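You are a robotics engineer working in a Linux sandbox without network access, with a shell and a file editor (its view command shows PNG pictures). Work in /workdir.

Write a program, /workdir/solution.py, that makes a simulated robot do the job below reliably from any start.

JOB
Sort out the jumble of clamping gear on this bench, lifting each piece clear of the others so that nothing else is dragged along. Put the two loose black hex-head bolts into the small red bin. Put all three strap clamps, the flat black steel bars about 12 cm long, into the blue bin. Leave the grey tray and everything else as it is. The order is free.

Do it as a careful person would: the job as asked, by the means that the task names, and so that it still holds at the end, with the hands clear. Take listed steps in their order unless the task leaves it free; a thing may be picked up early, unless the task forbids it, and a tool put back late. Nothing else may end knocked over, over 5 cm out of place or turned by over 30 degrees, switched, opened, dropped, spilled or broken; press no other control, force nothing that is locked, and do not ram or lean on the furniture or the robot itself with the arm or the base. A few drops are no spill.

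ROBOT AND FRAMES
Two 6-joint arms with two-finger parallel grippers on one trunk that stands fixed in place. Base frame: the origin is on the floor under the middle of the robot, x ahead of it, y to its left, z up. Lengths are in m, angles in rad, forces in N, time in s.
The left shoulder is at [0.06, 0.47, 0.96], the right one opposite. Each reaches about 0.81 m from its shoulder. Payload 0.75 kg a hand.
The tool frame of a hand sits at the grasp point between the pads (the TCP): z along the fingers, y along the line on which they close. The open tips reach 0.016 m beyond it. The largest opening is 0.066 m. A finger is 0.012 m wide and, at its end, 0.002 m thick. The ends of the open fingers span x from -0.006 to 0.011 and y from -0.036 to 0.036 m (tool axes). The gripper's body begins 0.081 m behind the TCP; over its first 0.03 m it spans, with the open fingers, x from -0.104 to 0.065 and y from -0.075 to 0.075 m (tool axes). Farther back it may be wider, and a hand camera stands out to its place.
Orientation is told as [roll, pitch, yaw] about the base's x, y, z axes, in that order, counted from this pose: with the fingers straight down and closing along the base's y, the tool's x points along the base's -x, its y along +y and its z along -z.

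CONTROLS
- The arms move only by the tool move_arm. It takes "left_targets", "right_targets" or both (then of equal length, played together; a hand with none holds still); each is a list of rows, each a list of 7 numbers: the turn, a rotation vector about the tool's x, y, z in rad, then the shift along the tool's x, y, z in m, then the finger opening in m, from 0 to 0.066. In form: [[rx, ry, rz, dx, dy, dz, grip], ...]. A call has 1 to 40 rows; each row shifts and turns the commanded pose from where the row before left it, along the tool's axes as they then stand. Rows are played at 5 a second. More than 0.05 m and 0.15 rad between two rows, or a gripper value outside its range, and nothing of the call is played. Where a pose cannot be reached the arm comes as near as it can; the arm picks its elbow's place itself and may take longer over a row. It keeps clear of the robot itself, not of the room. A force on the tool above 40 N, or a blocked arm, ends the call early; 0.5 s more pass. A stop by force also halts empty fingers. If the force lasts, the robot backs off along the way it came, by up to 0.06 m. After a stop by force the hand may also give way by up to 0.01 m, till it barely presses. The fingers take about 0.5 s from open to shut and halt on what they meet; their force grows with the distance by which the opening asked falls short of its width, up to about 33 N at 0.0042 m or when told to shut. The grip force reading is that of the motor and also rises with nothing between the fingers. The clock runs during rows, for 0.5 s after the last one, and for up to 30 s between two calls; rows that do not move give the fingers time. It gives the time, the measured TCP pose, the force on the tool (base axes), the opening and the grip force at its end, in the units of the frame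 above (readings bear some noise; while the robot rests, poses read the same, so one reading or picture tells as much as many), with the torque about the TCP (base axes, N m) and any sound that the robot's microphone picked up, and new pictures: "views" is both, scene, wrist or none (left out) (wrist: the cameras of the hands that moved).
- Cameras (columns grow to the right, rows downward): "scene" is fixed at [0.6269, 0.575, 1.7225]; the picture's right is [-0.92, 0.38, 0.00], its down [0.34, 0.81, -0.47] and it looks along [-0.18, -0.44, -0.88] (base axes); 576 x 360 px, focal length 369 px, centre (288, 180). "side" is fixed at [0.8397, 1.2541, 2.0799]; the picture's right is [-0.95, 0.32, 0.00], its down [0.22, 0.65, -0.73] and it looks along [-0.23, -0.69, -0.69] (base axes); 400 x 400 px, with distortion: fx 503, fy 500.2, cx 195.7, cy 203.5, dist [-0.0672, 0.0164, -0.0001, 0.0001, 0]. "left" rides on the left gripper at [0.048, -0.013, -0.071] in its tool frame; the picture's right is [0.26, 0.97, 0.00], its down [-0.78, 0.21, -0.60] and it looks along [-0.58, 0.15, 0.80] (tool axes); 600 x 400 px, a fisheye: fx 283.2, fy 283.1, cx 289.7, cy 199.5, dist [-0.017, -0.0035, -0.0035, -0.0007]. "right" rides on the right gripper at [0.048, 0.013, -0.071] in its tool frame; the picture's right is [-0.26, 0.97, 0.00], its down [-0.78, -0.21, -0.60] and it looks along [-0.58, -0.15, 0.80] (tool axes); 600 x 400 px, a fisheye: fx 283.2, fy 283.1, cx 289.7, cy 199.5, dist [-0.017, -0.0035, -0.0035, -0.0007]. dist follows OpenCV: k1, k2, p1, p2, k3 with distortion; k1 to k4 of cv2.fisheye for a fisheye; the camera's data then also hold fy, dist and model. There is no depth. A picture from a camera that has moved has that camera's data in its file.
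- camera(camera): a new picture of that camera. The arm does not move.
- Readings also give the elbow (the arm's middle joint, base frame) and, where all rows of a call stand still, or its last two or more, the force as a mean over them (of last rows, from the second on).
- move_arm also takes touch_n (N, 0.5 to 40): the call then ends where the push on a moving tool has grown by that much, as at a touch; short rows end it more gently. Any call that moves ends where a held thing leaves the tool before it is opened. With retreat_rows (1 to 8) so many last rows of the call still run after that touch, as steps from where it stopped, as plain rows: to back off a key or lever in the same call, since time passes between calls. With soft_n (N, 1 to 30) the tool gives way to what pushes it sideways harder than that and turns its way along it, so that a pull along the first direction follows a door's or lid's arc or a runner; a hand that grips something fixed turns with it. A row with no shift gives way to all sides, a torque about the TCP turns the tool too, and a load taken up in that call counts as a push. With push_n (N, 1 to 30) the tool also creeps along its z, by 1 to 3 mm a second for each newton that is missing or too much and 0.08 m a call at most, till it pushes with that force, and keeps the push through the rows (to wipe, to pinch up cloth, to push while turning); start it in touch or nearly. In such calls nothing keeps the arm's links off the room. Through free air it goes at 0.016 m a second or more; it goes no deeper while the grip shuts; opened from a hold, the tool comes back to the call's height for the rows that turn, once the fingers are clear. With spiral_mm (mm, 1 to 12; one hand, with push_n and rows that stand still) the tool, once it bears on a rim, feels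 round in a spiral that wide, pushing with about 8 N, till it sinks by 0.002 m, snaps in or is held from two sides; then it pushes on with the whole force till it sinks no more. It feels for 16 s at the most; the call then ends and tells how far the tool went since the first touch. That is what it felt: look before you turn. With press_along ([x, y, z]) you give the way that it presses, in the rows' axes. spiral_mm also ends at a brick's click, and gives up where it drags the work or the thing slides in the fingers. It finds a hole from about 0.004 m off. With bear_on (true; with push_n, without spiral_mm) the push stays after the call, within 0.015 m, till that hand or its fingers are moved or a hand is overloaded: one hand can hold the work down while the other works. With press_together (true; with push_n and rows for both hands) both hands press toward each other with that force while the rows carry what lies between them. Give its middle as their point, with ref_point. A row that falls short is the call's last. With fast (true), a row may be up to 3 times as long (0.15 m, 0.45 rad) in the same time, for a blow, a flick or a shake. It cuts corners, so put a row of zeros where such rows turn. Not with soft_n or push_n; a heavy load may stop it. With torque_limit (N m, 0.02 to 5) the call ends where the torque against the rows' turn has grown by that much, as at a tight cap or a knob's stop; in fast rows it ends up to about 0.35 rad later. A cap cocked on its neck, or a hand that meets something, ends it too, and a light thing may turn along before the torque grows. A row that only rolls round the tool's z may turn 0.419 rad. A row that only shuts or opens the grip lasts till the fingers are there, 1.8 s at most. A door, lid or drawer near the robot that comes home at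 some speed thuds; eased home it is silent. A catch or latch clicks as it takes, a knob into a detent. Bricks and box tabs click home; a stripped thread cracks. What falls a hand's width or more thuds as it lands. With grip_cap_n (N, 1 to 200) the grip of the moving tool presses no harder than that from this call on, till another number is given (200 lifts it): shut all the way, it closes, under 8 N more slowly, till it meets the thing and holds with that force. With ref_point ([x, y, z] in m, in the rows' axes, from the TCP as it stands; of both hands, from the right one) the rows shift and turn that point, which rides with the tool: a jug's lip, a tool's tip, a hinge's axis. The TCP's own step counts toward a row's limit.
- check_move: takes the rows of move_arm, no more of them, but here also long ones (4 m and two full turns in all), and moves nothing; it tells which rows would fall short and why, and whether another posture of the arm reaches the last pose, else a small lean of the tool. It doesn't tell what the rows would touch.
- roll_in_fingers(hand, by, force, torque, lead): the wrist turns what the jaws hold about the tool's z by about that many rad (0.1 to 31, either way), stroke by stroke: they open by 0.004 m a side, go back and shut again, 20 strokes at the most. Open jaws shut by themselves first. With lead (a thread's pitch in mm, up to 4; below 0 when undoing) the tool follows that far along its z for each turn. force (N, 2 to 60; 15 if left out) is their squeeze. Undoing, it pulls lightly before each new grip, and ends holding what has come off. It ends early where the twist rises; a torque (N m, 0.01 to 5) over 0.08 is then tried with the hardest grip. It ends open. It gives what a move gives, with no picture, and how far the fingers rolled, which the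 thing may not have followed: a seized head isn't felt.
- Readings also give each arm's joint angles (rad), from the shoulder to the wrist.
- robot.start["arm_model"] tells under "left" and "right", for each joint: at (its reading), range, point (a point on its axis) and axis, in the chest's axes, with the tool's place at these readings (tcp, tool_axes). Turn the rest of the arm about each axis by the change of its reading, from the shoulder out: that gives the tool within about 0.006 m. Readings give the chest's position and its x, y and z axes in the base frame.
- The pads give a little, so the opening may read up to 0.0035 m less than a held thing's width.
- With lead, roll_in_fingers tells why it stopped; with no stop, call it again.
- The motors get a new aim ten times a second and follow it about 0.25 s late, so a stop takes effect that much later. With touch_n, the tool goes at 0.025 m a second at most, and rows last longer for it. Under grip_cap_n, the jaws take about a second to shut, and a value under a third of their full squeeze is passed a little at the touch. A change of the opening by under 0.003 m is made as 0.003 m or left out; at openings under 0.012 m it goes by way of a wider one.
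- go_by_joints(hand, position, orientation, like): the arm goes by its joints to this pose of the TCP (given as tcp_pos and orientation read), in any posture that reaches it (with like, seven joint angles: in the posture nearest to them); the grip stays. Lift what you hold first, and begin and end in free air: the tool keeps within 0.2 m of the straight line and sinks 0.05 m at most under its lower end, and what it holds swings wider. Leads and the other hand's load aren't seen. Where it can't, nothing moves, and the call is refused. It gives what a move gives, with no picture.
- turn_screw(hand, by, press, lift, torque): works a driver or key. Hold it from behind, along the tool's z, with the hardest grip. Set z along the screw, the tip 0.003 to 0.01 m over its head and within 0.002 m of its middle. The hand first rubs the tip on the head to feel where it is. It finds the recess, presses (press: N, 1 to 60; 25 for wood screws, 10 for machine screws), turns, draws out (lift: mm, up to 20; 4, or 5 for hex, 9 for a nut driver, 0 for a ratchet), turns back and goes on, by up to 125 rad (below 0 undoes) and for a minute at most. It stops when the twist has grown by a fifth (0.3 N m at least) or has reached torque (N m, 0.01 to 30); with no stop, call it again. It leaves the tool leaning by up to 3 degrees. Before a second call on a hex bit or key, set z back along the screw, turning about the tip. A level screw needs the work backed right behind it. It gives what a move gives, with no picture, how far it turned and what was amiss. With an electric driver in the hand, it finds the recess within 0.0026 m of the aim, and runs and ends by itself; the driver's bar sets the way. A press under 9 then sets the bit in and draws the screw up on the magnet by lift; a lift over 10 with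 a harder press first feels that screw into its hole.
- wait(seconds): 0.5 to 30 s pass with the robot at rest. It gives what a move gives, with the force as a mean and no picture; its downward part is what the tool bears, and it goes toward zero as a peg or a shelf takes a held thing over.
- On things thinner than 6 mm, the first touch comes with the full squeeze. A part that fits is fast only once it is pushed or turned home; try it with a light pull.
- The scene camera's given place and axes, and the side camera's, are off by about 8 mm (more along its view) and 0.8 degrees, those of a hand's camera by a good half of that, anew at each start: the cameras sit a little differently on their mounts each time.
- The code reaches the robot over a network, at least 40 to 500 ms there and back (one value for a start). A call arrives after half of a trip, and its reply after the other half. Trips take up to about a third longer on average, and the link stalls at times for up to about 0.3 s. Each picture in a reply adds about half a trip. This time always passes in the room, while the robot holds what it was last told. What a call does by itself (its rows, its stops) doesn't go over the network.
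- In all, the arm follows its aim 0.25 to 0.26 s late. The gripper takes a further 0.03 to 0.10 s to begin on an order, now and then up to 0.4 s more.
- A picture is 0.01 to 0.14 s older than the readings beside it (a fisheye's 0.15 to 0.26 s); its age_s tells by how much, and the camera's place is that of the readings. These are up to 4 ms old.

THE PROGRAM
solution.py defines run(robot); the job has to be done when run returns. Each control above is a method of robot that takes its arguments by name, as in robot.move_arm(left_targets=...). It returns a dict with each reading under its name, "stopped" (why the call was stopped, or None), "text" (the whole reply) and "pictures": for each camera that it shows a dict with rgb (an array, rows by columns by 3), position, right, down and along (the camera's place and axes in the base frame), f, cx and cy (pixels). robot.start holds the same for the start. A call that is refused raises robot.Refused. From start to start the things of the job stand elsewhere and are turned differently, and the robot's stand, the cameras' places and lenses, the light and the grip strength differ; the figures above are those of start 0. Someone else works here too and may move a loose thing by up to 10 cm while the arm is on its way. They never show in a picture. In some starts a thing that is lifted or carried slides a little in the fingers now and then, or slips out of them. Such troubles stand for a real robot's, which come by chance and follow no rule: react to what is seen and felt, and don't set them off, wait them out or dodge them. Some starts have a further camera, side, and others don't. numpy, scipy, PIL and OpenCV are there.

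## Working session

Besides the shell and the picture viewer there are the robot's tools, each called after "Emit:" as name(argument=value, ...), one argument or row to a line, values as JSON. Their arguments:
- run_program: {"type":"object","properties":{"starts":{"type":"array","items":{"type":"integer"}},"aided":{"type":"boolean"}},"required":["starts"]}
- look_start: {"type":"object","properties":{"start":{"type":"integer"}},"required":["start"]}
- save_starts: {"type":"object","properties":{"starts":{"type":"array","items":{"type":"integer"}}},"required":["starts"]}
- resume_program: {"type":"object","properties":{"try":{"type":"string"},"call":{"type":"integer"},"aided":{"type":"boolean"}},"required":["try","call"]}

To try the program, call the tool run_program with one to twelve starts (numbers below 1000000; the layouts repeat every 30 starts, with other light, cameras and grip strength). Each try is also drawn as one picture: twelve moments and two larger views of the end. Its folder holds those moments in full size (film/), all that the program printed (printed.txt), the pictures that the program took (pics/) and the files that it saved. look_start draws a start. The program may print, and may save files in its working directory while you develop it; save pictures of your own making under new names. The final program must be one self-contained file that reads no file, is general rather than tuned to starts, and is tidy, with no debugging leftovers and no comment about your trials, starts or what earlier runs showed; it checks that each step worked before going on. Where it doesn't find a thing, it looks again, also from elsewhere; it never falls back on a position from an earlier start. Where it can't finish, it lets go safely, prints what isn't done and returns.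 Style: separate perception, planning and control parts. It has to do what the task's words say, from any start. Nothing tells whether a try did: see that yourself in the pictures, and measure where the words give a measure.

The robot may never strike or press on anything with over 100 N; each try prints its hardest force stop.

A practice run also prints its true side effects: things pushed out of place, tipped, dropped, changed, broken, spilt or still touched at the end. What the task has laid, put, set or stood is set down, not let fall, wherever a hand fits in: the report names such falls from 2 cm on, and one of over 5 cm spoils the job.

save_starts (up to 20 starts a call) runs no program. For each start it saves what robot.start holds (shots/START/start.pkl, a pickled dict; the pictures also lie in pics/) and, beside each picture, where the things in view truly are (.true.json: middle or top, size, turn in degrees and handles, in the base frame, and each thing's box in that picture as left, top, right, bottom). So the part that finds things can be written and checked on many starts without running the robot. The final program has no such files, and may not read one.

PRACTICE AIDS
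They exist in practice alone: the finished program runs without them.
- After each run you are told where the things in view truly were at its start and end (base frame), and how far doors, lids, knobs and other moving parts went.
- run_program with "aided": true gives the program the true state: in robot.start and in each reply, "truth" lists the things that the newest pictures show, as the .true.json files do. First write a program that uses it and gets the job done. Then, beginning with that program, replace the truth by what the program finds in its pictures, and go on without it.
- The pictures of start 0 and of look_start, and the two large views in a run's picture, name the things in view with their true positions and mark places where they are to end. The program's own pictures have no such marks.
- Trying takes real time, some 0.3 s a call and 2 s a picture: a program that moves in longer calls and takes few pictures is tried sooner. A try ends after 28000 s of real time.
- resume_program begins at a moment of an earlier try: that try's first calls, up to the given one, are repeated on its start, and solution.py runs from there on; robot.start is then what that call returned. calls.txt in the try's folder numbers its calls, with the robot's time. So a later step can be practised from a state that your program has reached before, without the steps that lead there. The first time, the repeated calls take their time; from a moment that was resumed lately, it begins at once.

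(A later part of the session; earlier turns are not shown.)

```bash
cd /workdir; md5sum solution.py dev/safe_053.py; wc -l solution.py src/*
```

```text
adf6174de389988a3a9eaa586a7bc153  solution.py
adf6174de389988a3a9eaa586a7bc153  dev/safe_053.py
  2489 solution.py
    18 src/00_head.py
   170 src/10_geometry.py
   164 src/20_models.py
   250 src/30_view.py
   208 src/35_search.py
   113 src/40_estimate.py
   342 src/50_scene.py
   153 src/60_arm.py
   218 src/64_route.py
   133 src/66_place.py
   162 src/68_grasp.py
   134 src/70_control.py
   200 src/80_worker.py
   198 src/90_job.py
  4952 total
```

```bash
cd /workdir; cat src/64_route.py src/66_place.py
```

```text
# --------------------------------------------------------------------------------------
# Planning: routes
# --------------------------------------------------------------------------------------

CARRY_HEIGHTS = BENCH_TOP + np.array([0.086, 0.098, 0.112])  # of the lowest point of hand and load
HEIGHT_COSTS = np.array([1.4, 0.4, 0.0])
CLUTTER_HEIGHT = BENCH_TOP + 0.08  # the other things on the bench stay below it
CEILING = BENCH_TOP + 0.4  # the tapping arm's bars run above it
REAR = 0.08  # the robot's own body stands behind it
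BEST_SIGHT = unit(np.array([-0.32, 0.0, 0.95]))  # from a hand's camera, clear of the fingers
DRAWN_IN, PARKED = (0.42, 1.75), (0.42, 1.5)  # upper arm and elbow
TUCKED_IN = (0.3, 1.85, 0.0, 1.1, 1.5)  # all joints but the swivel
DETOUR = np.array([0.5, 0.4, 0.5, 0.8, 0.6, 1.5])  # how far each joint strays on a detour
ROUTE_LEANS = np.linspace(-0.48, 0.48, 9)
HOPELESS = 15.0  # a plan of this cost is not tried
FINGER_EDGES = FINGER.corners[[(0, 3), (2, 4), (1, 5), (1, 6)], :]
FINGER_POINTS = np.vstack([np.linspace(*edge, 17) for edge in FINGER_EDGES]
                          + [FINGER.points[FINGER.points[:, 2] < -0.038][::2]])


def finger_points(side, offsets):
    return (FINGER_POINTS + np.multiply.outer(offsets, [[0.0, 1.0, 0.0]])) * (1, side, 1)


def hand_points(opening, load=None):
    """Points on the edges of the hand and of its load, in the tool's frame."""
    parts = [HAND.points, HAND.corners] + [finger_points(side, opening / 2) for side in (1, -1)]
    if load is not None:
        shape = load.shape
        spine = np.linspace(*shape.ends, 14)
        parts.append(carry(load.pose, np.vstack([shape.corners, shape.points[::2], spine])))
    return np.vstack(parts)


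def crowding(points, obstacles):
    """A cost for each cloud of points: 0 in the open, 1 at a touch, steep beyond."""
    cost, flat = np.zeros(points.shape[:-2]), points.reshape(-1, 3)
    columns = np.ascontiguousarray(flat.T)
    for thing in obstacles:
        bulk, margin = thing.shape.bulk, thing.shape.margin
        corners = carry(thing.pose, bulk.corners).T
        near = ((columns > corners.min(1, keepdims=True) - margin)
                & (columns < corners.max(1, keepdims=True) + margin)).all(0)
        gaps = np.full(len(flat), margin)
        gaps[near] = bulk.distance(carry(inverse(thing.pose), flat[near]), margin)
        gap = gaps.reshape(points.shape[:-1]).min(-1)
        cost += ((1 - gap / margin) ** 2 - 1500 * np.minimum(gap, 0)) * margin / 0.008
    return cost


def low_body_cost(poses):
    """A cost for tool poses that bring the hand's body down among the things on the bench."""
    return (np.maximum(CLUTTER_HEIGHT - lowest(poses, HAND.corners), 0) / 0.035) ** 2


def dense(corners, step=0.07):
    """A path of joint angles through corners, in small steps."""
    parts = [np.linspace(a, b, int(np.abs(b - a).max() / step) + 2)[1:]
             for a, b in zip(corners, corners[1:])]
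    return np.vstack([corners[0]] + parts)


def plumb_path(arm, poses, heights, least_upper=-np.inf):
    """Joint angles at heights straight above tool poses."""
    above = shifted(poses[..., None, :, :], np.multiply.outer(heights, UP))
    return arm.with_upper_arm(arm.joints(above), least_upper)


def over(arm, pose, opening, obstacles):
    """The postures straight above a pose, up to the travelling height or, if cramped, nearly so."""
    rise = CARRY_HEIGHTS[0] - lowest(pose, hand_points(opening))
    path = plumb_path(arm, pose, np.linspace(0, rise, 9))
    costs = crowding(arm.swept(path[6:], hand_points(FULL_OPENING)), obstacles) + (0.8, 0.4, 0)
    return path[:7 + costs.argmin()]


def least_upper_for(shape, joints):
    """The shoulder can hold and lower a heavy load at a distance, but it cannot raise it."""
    return joints[..., UPPER] if shape.heavy else -np.inf


def cheapest_track(costs):
    """A column for each row, beginning and ending by the middle one and never skipping any."""
    columns, middle = np.arange(costs.shape[1]), costs.shape[1] // 2
    totals, track = [1e9 * (columns != middle)], [middle]
    for row in np.minimum(costs, 1e6):
        totals.append(row + minimum_filter1d(totals[-1], 3))
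    for total in totals[:0:-1]:
        track.append(np.where(abs(columns - track[-1]) < 2, total, np.inf).argmin())
    return track[:0:-1]


def raised_path(arm, corners, points, obstacles, leans):
    """The way through some postures, raised above all that is on the bench.

    Where that gives more room, the hand takes on one of the leans.
    """
    path = np.pad(dense(corners), ((len(leans) // 3,), (0,)), "edge")
    layers = np.tile(path[:, None, None], (1, len(leans), len(CARRY_HEIGHTS), 1))
    layers = arm.leaning(layers, layers[..., UPPER], layers[..., ELBOW], leans[:, None])
    poses = arm.tool_pose(path)
    levels, places = lowest(poses, points), poses[:, :2, 3]
    gone, to_go = np.linalg.norm(places - places[[0, -1], None], axis=-1)
    ramps = np.maximum(0.024 - 0.5 * gone, CARRY_HEIGHTS[0] - levels[-1] - 0.25 * to_go).clip(0)
    heights = np.maximum(CARRY_HEIGHTS - np.outer(ramps, (1, 0, 0)), levels[:, None])
    for _ in range(3):
        layers = arm.raised(layers, heights[:, None] - lowest(arm.tool_pose(layers), points))
    costs = HEIGHT_COSTS + arm.strain(layers) + crowding(arm.swept(layers, points[::3]), obstacles)
    track = np.arange(len(path)), cheapest_track(costs.min(2) + 2.5 * np.abs(leans))
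    path = layers[(*track, minimum_filter1d(costs[track].argmin(1), 3))]
    return dense(arm.stepped(dense([corners[0], *path, corners[-1]])))


def path_cost(arm, path, points, obstacles):
    """A cost for coming near things, going astray and tilting; infinite beyond the arm's reach."""
    if arm.leeway(path).min() < min(arm.leeway(path[0]), 0) - 0.02:
        return np.inf
    swept = arm.swept(path, points)
    tops, backs = swept[:, :len(points), 2].max(1), swept[:, :len(points), 0].min(1)
    astray = np.maximum(tops - max(tops[0], CEILING), 3 * (min(backs[0], REAR) - backs))
    costs = crowding(swept, obstacles) + 40 * astray.clip(0)
    tilts = angle_of(-arm.tool_axes(path)[:, 2, 2])
    costs += 6 * np.maximum(tilts - max(tilts[0], tilts[-1], 0.8), 0) ** 2
    unavoidable = max(costs[0] - 3, 0)
    return costs.max() - unavoidable + 0.5 * costs.mean()


def swung_in(arm, start, goal):
    """Two postures just beyond the ends of a way, with the hand leaning toward the shoulder."""
    ends = np.array([start, goal])
    ends[:, SWIVEL] += 0.15 * np.sign(ends[:, SWIVEL] - ends[::-1, SWIVEL])
    lean = np.pi + 0.2 - np.angle(arm.hand_in_plane(ends)) % (2 * np.pi)
    return arm.leaning(ends, *np.outer(start[1:3], (1, 1)), lean)


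def plain_vias(arm, start, goal, heavy):
    """Pairs of postures to pass on a way: straight on, or swivelling at one reach."""
    vias = [np.linspace(start, goal, 4)[1:3]]
    for reach in [start[1:3], goal[1:3]] + ([] if heavy else [DRAWN_IN]):
        vias.append(np.array([np.r_[end[0], reach, end[3:]] for end in (start, goal)]))
    return vias + ([swung_in(arm, start, goal)] if heavy else [])


def plan_route(arm, start, goal, opening, obstacles, load=None, detours=0):
    """The cost and path of the best way between two postures. If it is tight, detours are tried."""
    points, heavy = hand_points(opening, load), load and load.shape.heavy
    plain = plain_vias(arm, start, goal, heavy)
    best_cost, best_path, best_vias = np.inf, None, plain[0]
    random = np.random.default_rng(0)
    for rank in range(len(plain) + detours):
        is_plain = rank < len(plain)
        handicap = 0.15 * rank if is_plain else 9.0 if load else 0.8
        if best_cost < handicap + 0.15:
            break
        if is_plain:
            vias = plain[rank]
        else:
            parent = best_vias if rank % 3 else plain[random.integers(len(plain))]
            vias = parent + random.normal(size=(2, 6)) * DETOUR * random.random(6) ** 2
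            if heavy:
                vias[:, UPPER] = np.sort(vias[:, UPPER]).clip(start[UPPER], goal[UPPER])
        corners = [start, *vias, goal]
        winding = (np.abs(np.diff(corners, axis=0)).sum(0) - np.abs(goal - start)).sum()
        for leans in (np.zeros(1), ROUTE_LEANS):
            path = raised_path(arm, corners, points, obstacles, leans)
            cost = path_cost(arm, path, points, obstacles) + 0.1 * winding + handicap
            if cost < best_cost:
                best_cost, best_path, best_vias = cost, path, vias
            if best_cost < 2 or not is_plain:
                break
    return best_cost, best_path


def plan_unfold(arm, now, obstacles):
    """The way for an arm that is folded back: round to where its elbow has most room, and up."""
    def cost(path):
        tightness = crowding(arm.swept(path, hand_points(FULL_OPENING)), obstacles).max()
        return tightness + np.ptp(path[:, SWIVEL])

    swivels = np.sign(arm.shoulder[1]) * np.linspace(-0.6, 1.2, 7)  # from inward to outward
    return min((dense([now, np.r_[swivel, now[1:]], np.r_[swivel, TUCKED_IN],
                       np.r_[swivels[0], TUCKED_IN]]) for swivel in swivels), key=cost)


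def plan_park(arm, obstacles):
    """A posture near the shoulder with room all round."""
    swivels = -np.sign(arm.shoulder[1]) * np.array([0.15, -0.15, 0.3, 0.45])
    postures = arm.with_wrist(swivels, *np.outer(PARKED, np.ones(4)), FINGERS_DOWN)
    swept, room = arm.swept(postures, hand_points(FULL_OPENING)), np.full(4, 0.06)
    for thing in obstacles:
        gaps = thing.shape.bulk.distance(carry(inverse(thing.pose), swept), 0.06)
        room = np.minimum(room, gaps.min(1))
    return postures[room.argmax()]


def plan_look(arm, now, camera, spots, obstacles, earlier):
    """A posture from which the camera sees most of the spots anew, or None."""
    centre = spots.mean(0)
    bearing = np.arctan2(*(centre - arm.shoulder)[1::-1])
    swing, pitch, spin, distance = combinations(
        (-0.5, 0, 0.5), (0, 0.25, 0.5, 0.75), (-0.8, -0.4, 0, 0.4, 0.8), (0.19, 0.24, 0.3, 0.4))
    axes = about(2, bearing + swing) @ about(1, -pitch) @ about(2, spin) @ FINGERS_DOWN
    ahead = camera.mount[:3, 3] + distance[:, None] * BEST_SIGHT
    poses = make_pose(centre, axes) @ make_pose(-ahead)
    joints, points, eyes = arm.joints(poses), hand_points(FULL_OPENING), poses @ camera.mount
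    shown = camera.view.shows(camera.view.pixels(carry(inverse(eyes), spots))).mean(1)
    costs = (arm.strain(joints) + 3 * crowding(arm.swept(joints, points[::3]), obstacles)
             + 5 * (1 - shown + distance) + 2 * pitch ** 2 + 0.05 * np.abs(joints - now).sum(-1))
    for eye in earlier:
        costs += 3 * np.exp(-((eyes[:, :3, 3] - eye) ** 2).sum(1) / 0.08 ** 2)
    heights = carry(poses, points)[..., 2]
    costs[(heights.min(1) < CARRY_HEIGHTS[1]) | (heights.max(1) > CEILING)] = np.inf
    costs[joints[:, ELBOW] < 0.6] = np.inf
    for i in np.argsort(costs)[:6]:
        if (costs[i] < HOPELESS
                and plan_route(arm, now, joints[i], FULL_OPENING, obstacles)[0] < HOPELESS / 4):
            return joints[i]
    return None
# --------------------------------------------------------------------------------------
# Planning: places in a bin
# --------------------------------------------------------------------------------------

# Each kind of way down: the hand's outward lean at the floor, its further lean at the rim,
# and how far it sinks while it shifts across.
WAY_KINDS = box((0.0, 0.13, 0.26), (0.0, 0.2), (0.0, 0.034))
RELEASE_PLAY = 0.011  # by how much the fingers open to let go
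NO_LANE = 9.0  # the cost of leaving a piece no room in its bin

Carry = collections.namedtuple("Carry", "cost route way_down")


def lanes_in(shape, size):
    """Where pieces of a size can lie side by side in a bin, with room for the fingers.

    Each row holds: pattern, lane, x, y, yaw. The lanes of one pattern fit beside each other.
    """
    inner, rows = 2 * (shape.half - WALL), []
    pitch, border = size[1] + 0.016, size[1] / 2 + 0.026
    patterns = itertools.product((0, 1), (2, 3, 4), np.linspace(-0.34, 0.34, 5))
    for pattern, (way, count, skew) in enumerate(patterns):
        slack = (inner[1 - way] - (count - 1) * pitch - 2 * border) / (count + 1)
        if not -0.002 < slack < 0.016:
            continue
        free = (inner[way] - size[0]) / 2 - 0.011
        alongs = np.linspace(0, free, 1 + round(free / 0.025))
        for lane, along, flip in itertools.product(range(count), {*alongs, *-alongs}, (0, np.pi)):
            across = (lane - (count - 1) / 2) * (pitch + slack)
            x, y = np.roll((along, across), way)
            rows.append((pattern, lane, x, y, way * np.pi / 2 + flip + skew))
    return np.array(rows)


def ways_down(arm, load, target, lanes, floor, least_upper):
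    """Postures from above a bin's rim down to each spot, by all the kinds of way there are.

    A slanted way enters over the pattern's nearest spot and shifts across under the rim.
    """
    corners = carry(load.lie, load.shape.corners)
    middle = (corners.min(0) + corners.max(0)) / 2
    spots = target.pose @ make_pose(lanes[:, 2:5] * (1, 1, 0), about(2, lanes[:, 4]))
    outward = spots[:, :3, 3] - arm.shoulder
    same_pattern = lanes[:, :1] == lanes[:, 0]
    nearest = np.where(same_pattern, np.linalg.norm(outward, axis=1), np.inf).argmin(1)
    lean, entry_lean, dip = WAY_KINDS.T[..., None]
    shares, progress = np.array([(1, 0.85, 0.45, 0, 0), (0, 0.55, 0.9, 1, 100)])
    levels = np.maximum(CARRY_HEIGHTS[0] - np.where(dip > 0, dip, 0.057) * progress, floor)
    leans = lean + entry_lean * (levels - floor) / (CARRY_HEIGHTS[0] - floor)
    shifts = (outward[nearest] - outward)[:, None, None] * ((dip > 0) * shares)[..., None]
    turns = unit(np.cross(outward, UP))[:, None, None] * leans[..., None]
    upright = spots @ make_pose(-middle) @ load.lie @ inverse(load.pose)
    poses = reached = nudged(upright[:, None, None], np.concatenate([shifts, turns], -1))
    for _ in range(5):
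        misses = levels - lowest(reached, carry(load.pose, load.shape.corners))
        poses = shifted(poses, np.multiply.outer(misses, UP))
        ways = arm.with_upper_arm(arm.joints(poses), least_upper)
        ways = arm.with_elbow(ways, np.minimum(ways[..., -1:, ELBOW], EASY_ELBOW))
        reached = arm.tool_pose(ways)
    return ways.reshape(-1, len(shares), 6)


def awkwardness(arm, ways, load, floor):
    """A cost for each way down: for straining the arm, and for leaving the load high or tilted."""
    poses, kinds = arm.tool_pose(ways), np.tile(WAY_KINDS, (len(ways) // len(WAY_KINDS), 1))
    lying = poses[:, -1] @ load.pose @ inverse(load.lie)
    fall = lying[:, 2, 3] + lowest(load.lie, load.shape.corners) - floor
    swing = np.ptp(ways, axis=1).max(-1)
    stretching = np.ptp(np.minimum(ways[:, :-1, ELBOW], STRETCHED), axis=1) * (kinds[:, 2] > 0)
    return ((arm.strain(ways) + low_body_cost(poses)).max(-1) + (fall / 0.012) ** 2
            + 12 * (1 - lying[:, 2, 2]) + kinds @ (0, 2, 9) + 60 * stretching
            + np.where(swing < 1.0, swing ** 2, np.inf))


def costs_left_over(keys, lane_of, costs, to_follow):
    """For each way down, what it will cost the pieces to follow to take the lanes beside it."""
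    lane_costs = np.array([costs[lane_of == i].min(initial=NO_LANE) for i in range(len(keys))])
    left_over = np.zeros(len(costs))
    for i, (pattern, lane) in enumerate(keys):
        others = sorted(lane_costs[(keys[:, 0] == pattern) & (keys[:, 1] != lane)])
        left_over[lane_of == i] = 0.5 * sum((others + [NO_LANE] * to_follow)[:to_follow])
    return left_over


def place_options(arm, start, load, width, target, obstacles, to_follow, floor):
    """Ways down into a bin, with their costs and those that they leave to the pieces to follow.

    The latter no longer count for a way at whose top the hand has arrived.
    """
    lanes = lanes_in(target.shape, np.ptp(carry(load.lie, load.shape.corners), axis=0))
    ways = ways_down(arm, load, target, lanes, floor, least_upper_for(load.shape, start))
    change = np.abs(ways[:, 0] - start).sum(-1)
    costs = awkwardness(arm, ways, load, floor) + 0.05 * change ** 2

    keys, lane_of = np.unique(lanes[:, :2].repeat(len(WAY_KINDS), 0), axis=0, return_inverse=True)
    points = hand_points(width + RELEASE_PLAY / 2, load)
    kept = np.flatnonzero(costs < min(costs.min() + 5, HOPELESS))
    rough = crowding(arm.swept(ways[kept][:, (0, 3, 4)], points[::8]), obstacles).max(-1)
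    order = kept[np.argsort(costs[kept] + rough)]
    kept = np.concatenate([order[lane_of[order] == lane][:5] for lane in range(len(keys))])
    costs = costs[kept] + crowding(arm.swept(ways[kept], points), obstacles).max(-1)
    left_over = costs_left_over(keys, lane_of[kept], costs, to_follow)
    return costs, (left_over + 1.2) * np.minimum(change[kept] / 0.6, 1), ways[kept]


def plan_carry(arm, start, load, width, target, obstacles, to_follow, detours=0):
    """The best Carry that brings a load into its bin, or None.

    Only where the bin's floor has no room is the load laid on what is there already.
    """
    tops = [top_of(thing) + 0.002 for thing in obstacles
            if thing.shape is load.shape and lies_in(thing, target)]
    for storey, floor in enumerate([BENCH_TOP + FLOOR] + sorted(tops)[-1:]):
        costs, left_over, ways = place_options(
            arm, start, load, width, target, obstacles, to_follow, floor)
        totals = np.where(costs < HOPELESS, costs + left_over, np.inf)
        best = Carry(np.inf, None, None)
        for i in np.argsort(totals)[:8]:
            if totals[i] < best.cost - 1.5:
                cost, route = plan_route(arm, start, ways[i, 0], width, obstacles, load, detours)
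                if cost < HOPELESS and cost + totals[i] < best.cost:
                    best = Carry(cost + totals[i], route, ways[i])
        if best.route is not None:
            return best._replace(cost=best.cost + storey * HOPELESS)
    return None


def up_to_rim(arm, route, load, target):
    """A long route only as far as a container's rim, where it pays to look again."""
    poses = arm.tool_pose(route)
    corners = carry(inverse(target.pose) @ poses @ load.pose, load.shape.corners)
    near = np.argmax((np.abs(corners[..., :2]) - target.shape.half).max(-1).min(-1) < 0.025)
    return route[:near] if gap_between(poses[0], poses[near])[0] > 0.07 else route
```

```bash
cd /workdir; cat src/80_worker.py src/90_job.py
```

```text
# --------------------------------------------------------------------------------------
# The steps of one arm
# --------------------------------------------------------------------------------------

class Worker:
    """One arm with its camera. A step that does not work raises a Setback.

    way_out holds the postures by which the hand came down among the things, lowest first.
    """

    def __init__(self, hand, camera, scene):
        self.hand, self.arm, self.camera, self.scene = hand, hand.arm, camera, scene
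        self.parked, self.way_out = hand.joints[UPPER] < 0, []

    @property
    def is_folded(self):
        """Whether the arm still rests with its elbow behind its shoulder."""
        return self.parked and self.hand.joints[UPPER] < 0

    def take_picture(self):
        hand, camera = self.hand, self.camera
        doubt = camera.advance(hand.picture(), hand.reading, hand.width, hand.load)
        self.scene.estimate.loosen(camera, doubt)

    def look(self):
        self.take_picture()
        self.scene.see(self.camera)
        self.arm.offset = self.camera.offset

    def watch(self, thing, expected):
        self.look()
        if thing.pose is None or not within(thing.pose, expected, 0.008, 0.12):
            raise Setback(f"the {thing.name} is not where it was seen before")

    def travel(self, joints):
        cost, route = plan_route(self.arm, self.hand.joints, joints, FULL_OPENING,
                                 self.scene.obstacles(), detours=200)
        if cost > HOPELESS:
            raise Setback("the hand's way is not free")
        self.parked, self.way_out, self.hand.opening = False, [], FULL_OPENING
        self.hand.follow(route)

    def face(self, spots, earlier):
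        """Brings the camera to see the spots from a new place, and tells whether there is one."""
        obstacles = self.scene.obstacles()
        joints = plan_look(self.arm, self.hand.joints, self.camera, spots, obstacles, earlier)
        if joints is not None:
            earlier.append((self.arm.tool_pose(joints) @ self.camera.mount)[:3, 3])
            self.travel(joints)
        return joints is not None

    def unfold(self):
        self.parked = False
        self.hand.follow(plan_unfold(self.arm, self.hand.joints, self.scene.obstacles()))
        self.park()

    def park(self):
        if not self.parked:
            self.travel(plan_park(self.arm, self.scene.obstacles()))
            self.parked = True

    def least_upper(self):
        load = self.hand.load
        return least_upper_for(load.shape, self.hand.joints) if load else -np.inf

    def over(self, pose, opening):
        return over(self.arm, pose, opening, self.scene.obstacles())

    def rise(self, heights, pose, may_touch=False):
        """Moves through heights above a pose, and tells by how much it misses the last."""
        path = plumb_path(self.arm, pose, heights, self.least_upper())
        return self.hand.follow(path, GENTLE, may_touch)

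    def take(self, piece, grasp):
        """Comes down on a piece, looking twice on the way, and shuts the fingers on it."""
        hand, planned_for = self.hand, piece.pose
        self.travel(self.over(piece.pose @ grasp.pose, grasp.opening)[-1])
        self.watch(piece, planned_for)
        pose, hand.opening = piece.pose @ grasp.pose, grasp.opening
        self.way_out = self.over(pose, grasp.opening)
        hover = top_of(piece) + 0.015 - lowest(pose, hand_points(grasp.opening))
        hand.follow(way_in(self.arm, piece, grasp, [hover]), GENTLE)
        self.watch(piece, planned_for)
        way = way_in(self.arm, piece, grasp, np.linspace(hover - 0.008, 0, 3))
        miss = hand.follow(way, GENTLE, may_touch=True)
        if miss[2] > (grasp.depth if grasp.ease_out else 0.007):
            raise Setback(f"the fingers did not get down beside the {piece.name}")
        self.scene.lose(piece)
        if not self.shut(grasp):
            raise Setback(f"the fingers did not shut on the {piece.name} alone")
        piece.last_seen = None
        held = shifted(grasp.load.pose, -miss @ hand.pose[:3, :3] * (1, 0, 1))
        hand.load = Load(piece, held, grasp.load.lie)
        self.scene.stir(hand.pose[:3, 3])

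    def shut(self, grasp):
        """Shuts the fingers, and tells whether what they hold is as wide as the piece.

        While a shallow grasp also catches the rim beside the piece, it is made a little higher.
        """
        hand, pose, tolerance = self.hand, self.hand.pose, max(0.0018, 0.075 * grasp.width)
        hand.grip(0.0)
        for height in (0.002, 0.004, 0.006, 0.008):
            if grasp.ease_out and hand.width > grasp.width + tolerance:
                hand.grip(grasp.opening)
                self.rise([height], pose, may_touch=True)
                hand.grip(0.0)
        return abs(hand.width - grasp.width) <= tolerance

    def lift(self):
        hand = self.hand
        hand.follow(plan_lift(self.arm, hand.pose, hand.load, self.scene.obstacles()), GENTLE)

    def feel_down(self, pose):
        """Lowers the load through a pose until it rests, and tells how far above that pose it does.

        It rests when the tool lags more and more. The higher it is, the more lag that takes.
        """
        load, lags = self.hand.load, []
        clearance = lowest(pose @ load.pose, load.shape.corners) - BENCH_TOP - FLOOR
        for height in np.arange(0.003, -0.03 - clearance, -0.004):
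            lags.append(self.rise([height], pose, may_touch=True)[2])
            if lags[-1] > max(0.0045 + 0.2 * max(clearance + height - 0.003, 0), min(lags) + 0.004):
                break
        self.rise([0.0], self.hand.pose, may_touch=True)
        return self.hand.pose[2, 3] - pose[2, 3]

    def let_go(self):
        hand, load = self.hand, self.hand.load
        self.scene.stir(hand.pose[:3, 3])
        self.scene.place(load.piece, settled(load.shape, hand.pose @ load.pose))
        hand.load = None
        self.get_clear()

    def ease_out(self, distance):
        """Sets the load down a little farther from the wall beside it."""
        hand = self.hand
        pose = shifted(hand.pose, distance * unit(hand.pose[:3, 1] * (1, 1, 0)))
        self.rise([0.008], hand.pose)
        self.rise([0.008], pose)
        self.way_out = self.over(pose, hand.width)[:7]
        self.feel_down(pose)
        self.let_go()

    def approach(self, target, to_follow):
        """Carries the load over a container, looking on the way, and gives the way down into it."""
        hand, arm = self.hand, self.arm
        for _ in range(7):
            self.look()
            if target.pose is None:
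                raise Setback(f"the {target.name} is not where it was seen before")
            plan = plan_carry(arm, hand.joints, hand.load, hand.width, target,
                              self.scene.obstacles(), to_follow, detours=60)
            if plan is None:
                break
            if within(hand.pose, arm.tool_pose(plan.way_down[0]), 0.015, 0.15):
                return plan.way_down
            self.way_out = []
            hand.follow(up_to_rim(arm, plan.route, hand.load, target))
        raise Setback(f"there is no way into the {target.name}")

    def deliver(self, target, to_follow):
        """Sets the load down in a container, leaving room for so many more, and looks at it."""
        hand, way = self.hand, self.approach(target, to_follow)
        self.way_out = way[::-1]
        if (hand.follow(way[:-1], GENTLE)[2] > 0.02
                or self.feel_down(self.arm.tool_pose(way[-1])) > 0.025):
            raise Setback(f"the way down into the {target.name} is blocked")
        self.let_go()
        hand.grip(FULL_OPENING)
        self.look()

    def check_on(self, piece):
        """Makes sure that a piece lies as it was set down. If no view shows that, it is missing."""
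        scene, viewpoints = self.scene, []
        while piece.pose is not None and scene.support(piece, self.camera.view, 0.0) < BORNE_OUT:
            corners = carry(piece.pose, piece.shape.corners)
            if len(viewpoints) < 2 and self.face(corners, viewpoints):
                self.look()
            else:
                scene.lose(piece)

    def put_down_here(self):
        self.way_out = [self.hand.joints]
        self.feel_down(self.hand.pose)
        self.let_go()

    def get_clear(self):
        """Takes the hand back up from among the things, with nothing in it but its load."""
        hand, arm = self.hand, self.arm
        if hand.load and hand.is_empty:
            hand.load.piece.last_seen, hand.load = hand.pose @ hand.load.pose, None
        if not hand.load and hand.opening == 0:
            hand.grip(hand.width + RELEASE_PLAY)
        higher = [joints for joints in self.way_out
                  if arm.tool_pose(joints)[2, 3] > hand.pose[2, 3] + 0.008]
        if higher:
            path = arm.with_upper_arm(np.array(higher), self.least_upper())
            hand.follow([hand.joints, *path[arm.leeway(path) > -0.02]], 2 * GENTLE)
        self.way_out = []
# --------------------------------------------------------------------------------------
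# The job
# --------------------------------------------------------------------------------------

MOST_STEPS = 120
MOST_SURVEYS = 6
MOST_PICKS = 8  # of one piece
MOST_DELIVERIES = 6  # after one pick


class Job:
    """Chooses what to do next. Each kind of step tells whether there was anything for it to do."""

    def __init__(self, robot):
        self.robot, pictures = robot, robot.start["pictures"]
        hands = [Hand(robot, side) for side in ("left", "right")]
        eyes = [HandCamera(hand.side, pictures[hand.side], hand.reading, hand.width)
                for hand in hands]
        self.fixed_cameras = [Camera(name, pictures[name])
                              for name in ("scene", "side") if name in pictures]
        self.scene = scene = Scene(self.fixed_cameras + eyes)
        self.workers = [Worker(hand, eye, scene) for hand, eye in zip(hands, eyes)]
        self.active, self.set_back = self.workers[0], False
        self.targets = (dict.fromkeys(scene.clamps, scene.blue_bin)
                        | dict.fromkeys(scene.bolts, scene.red_bin))
        self.picks, self.searches = collections.Counter(), collections.Counter()
        self.failed = {piece: [] for piece in scene.pieces}
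        self.surveys, self.viewpoints, self.deliveries, self.delivered = 0, [], 0, set()

    def undone(self):
        return [piece for piece, target in self.targets.items() if not is_stowed(piece, target)]

    def to_follow(self, piece):
        return sum(other.shape is piece.shape and other is not piece for other in self.undone())

    def workers_near(self, place):
        """Both arms, with the nearer one first. The one at work has a head start."""
        return sorted(self.workers, key=lambda worker: (np.linalg.norm(worker.arm.shoulder - place)
                                                        - 0.15 * (worker is self.active)))

    def call_out(self, worker):
        """Gives the room over the bench to one arm."""
        for other in self.workers:
            if other is not worker:
                other.park()
        self.active = worker
        return worker

    def find_fixtures(self):
        self.scene.find_fixtures()
        for worker in self.workers:
            worker.arm.offset = worker.camera.offset

    def unfold(self):
        """Brings out an arm that is folded back, once it is known where the chucks hang."""
        for worker in self.workers:
            if worker.is_folded and self.scene.beam.pose is not None:
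                self.call_out(worker).unfold()
                return True
        return False

    def survey(self):
        """Looks for missing large things with all cameras, then again from other places."""
        if all(thing.pose is not None for thing in self.scene.fixtures):
            self.surveys = 0
            return False
        if self.surveys >= (1 if self.active.hand.load else MOST_SURVEYS):
            return False
        self.surveys += 1
        if self.surveys == 2:
            self.call_out(self.active).park()
        elif self.surveys > 2:
            worker = self.call_out(self.workers[self.surveys % 2])
            half = shifted(WORK_AREA, (0, np.copysign(0.25, worker.arm.shoulder[1]), 0))
            worker.face(spots_around(half, (0.25, 0.25), 0.08), self.viewpoints)
        for camera in self.fixed_cameras:
            camera.take(self.robot.camera(camera=camera.name)["pictures"][camera.name])
        for worker in self.workers:
            worker.take_picture()
        self.find_fixtures()
        return True

    def seek(self, thorough):
        """Looks for a missing piece: at first near where it should be, and later all around."""
        for piece in self.scene.pieces:
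            lead = self.scene.tray.pose if piece.last_seen is None else piece.last_seen
            if piece.pose is None and lead is not None and self.searches[piece] <= thorough:
                self.searches[piece] += 1
                areas = self.scene.areas_around(lead[:3, 3])
                everywhere = thorough and piece not in self.delivered
                for spots, walled in areas if everywhere else areas[:2]:
                    if self.search_area(piece, spots, 0.5 if walled else 0.56):
                        self.searches[piece] = 0
                        break
                return True
        return False

    def search_area(self, piece, spots, least_score):
        """Looks at an area from several places, and tells whether the piece was found."""
        near, other = self.workers_near(spots.mean(0))
        if np.linalg.norm(other.arm.shoulder - spots.mean(0)) > 0.7:
            other = near
        viewpoints = []
        for worker in (near, near, near, other):
            if self.call_out(worker).face(spots[::len(spots) // 40], viewpoints):
                worker.look()
                if len(viewpoints) > 1:
                    tilting = len(viewpoints) > 2
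                    self.scene.find_pieces(worker.camera, spots, least_score, tilting)
            if piece.pose is not None:
                return True
        return False

    def choose(self):
        """The piece to take next, with its arm and grasp: high ones first, then far ones."""
        pieces = [piece for piece in self.undone() if piece.pose is not None
                  and self.targets[piece].pose is not None and self.picks[piece] < MOST_PICKS]
        for choice, layer in itertools.product((0, 1), from_the_top(pieces)):
            options = []
            for piece in layer:
                target, obstacles = self.targets[piece], self.scene.obstacles(piece)
                worker = self.workers_near(target.pose[:3, 3])[choice]
                grasp = plan_grasp(worker.arm, worker.hand.joints, piece, target, obstacles,
                                   self.to_follow(piece), self.failed[piece])
                if grasp:
                    reach = np.linalg.norm(piece.pose[:3, 3] - worker.arm.shoulder)
                    order = (max(grasp.cost, TIGHT), bool(grasp.ease_out),
                             -reach if piece.shape.heavy else grasp.cost)
                    options.append((order, worker, piece, grasp))
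            if options:
                return min(options, key=lambda option: option[0])[1:]
        return None

    def pick(self):
        if not (chosen := self.choose()):
            return False
        worker, piece, grasp = chosen
        self.picks[piece] += 1
        self.deliveries = 0
        self.delivered.discard(piece)
        self.failed[piece].append(grasp)
        self.call_out(worker).take(piece, grasp)
        self.failed[piece].clear()
        if grasp.ease_out and self.picks[piece] <= MOST_PICKS // 2:
            worker.ease_out(grasp.ease_out)
        else:
            worker.lift()
        return True

    def unload(self):
        """Brings the held piece into its bin; failing that, back into the tray or just down."""
        worker, load = self.active, self.active.hand.load
        if not load:
            return False
        self.deliveries += 1
        if self.deliveries <= MOST_DELIVERIES:
            worker.deliver(self.targets[load.piece], self.to_follow(load.piece))
            self.delivered.add(load.piece)
            worker.check_on(load.piece)
        elif self.deliveries == MOST_DELIVERIES + 1:
            worker.deliver(self.scene.tray, 0)
        else:
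            worker.put_down_here()
        return True

    def recover(self):
        if not self.set_back:
            return False
        self.scene.stir(self.active.hand.pose[:3, 3], 0.005)
        self.active.get_clear()
        self.set_back = False
        return True

    def withdraw(self):
        self.call_out(self.active).park()
        return False

    def repeat(self, steps, most):
        """Again and again, takes the first of the steps that has anything to do."""
        for _ in range(most):
            try:
                if not any(step() for step in steps):
                    return
            except Exception as setback:  # also a refused call, or a fit or plan that broke down
                print(f"{type(setback).__name__}: {setback}")
                self.set_back = True

    def run(self):
        self.find_fixtures()
        self.repeat([self.recover, self.unfold, self.survey, self.unload, lambda: self.seek(False),
                     self.pick, lambda: self.seek(True)], MOST_STEPS)
        self.repeat([self.recover, self.unload, self.withdraw], 3 * MOST_DELIVERIES)
        for piece in self.undone():
            print(f"Not done: a {piece.name} is not seen in the {self.targets[piece].name}.")


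def run(robot):
    Job(robot).run()
```

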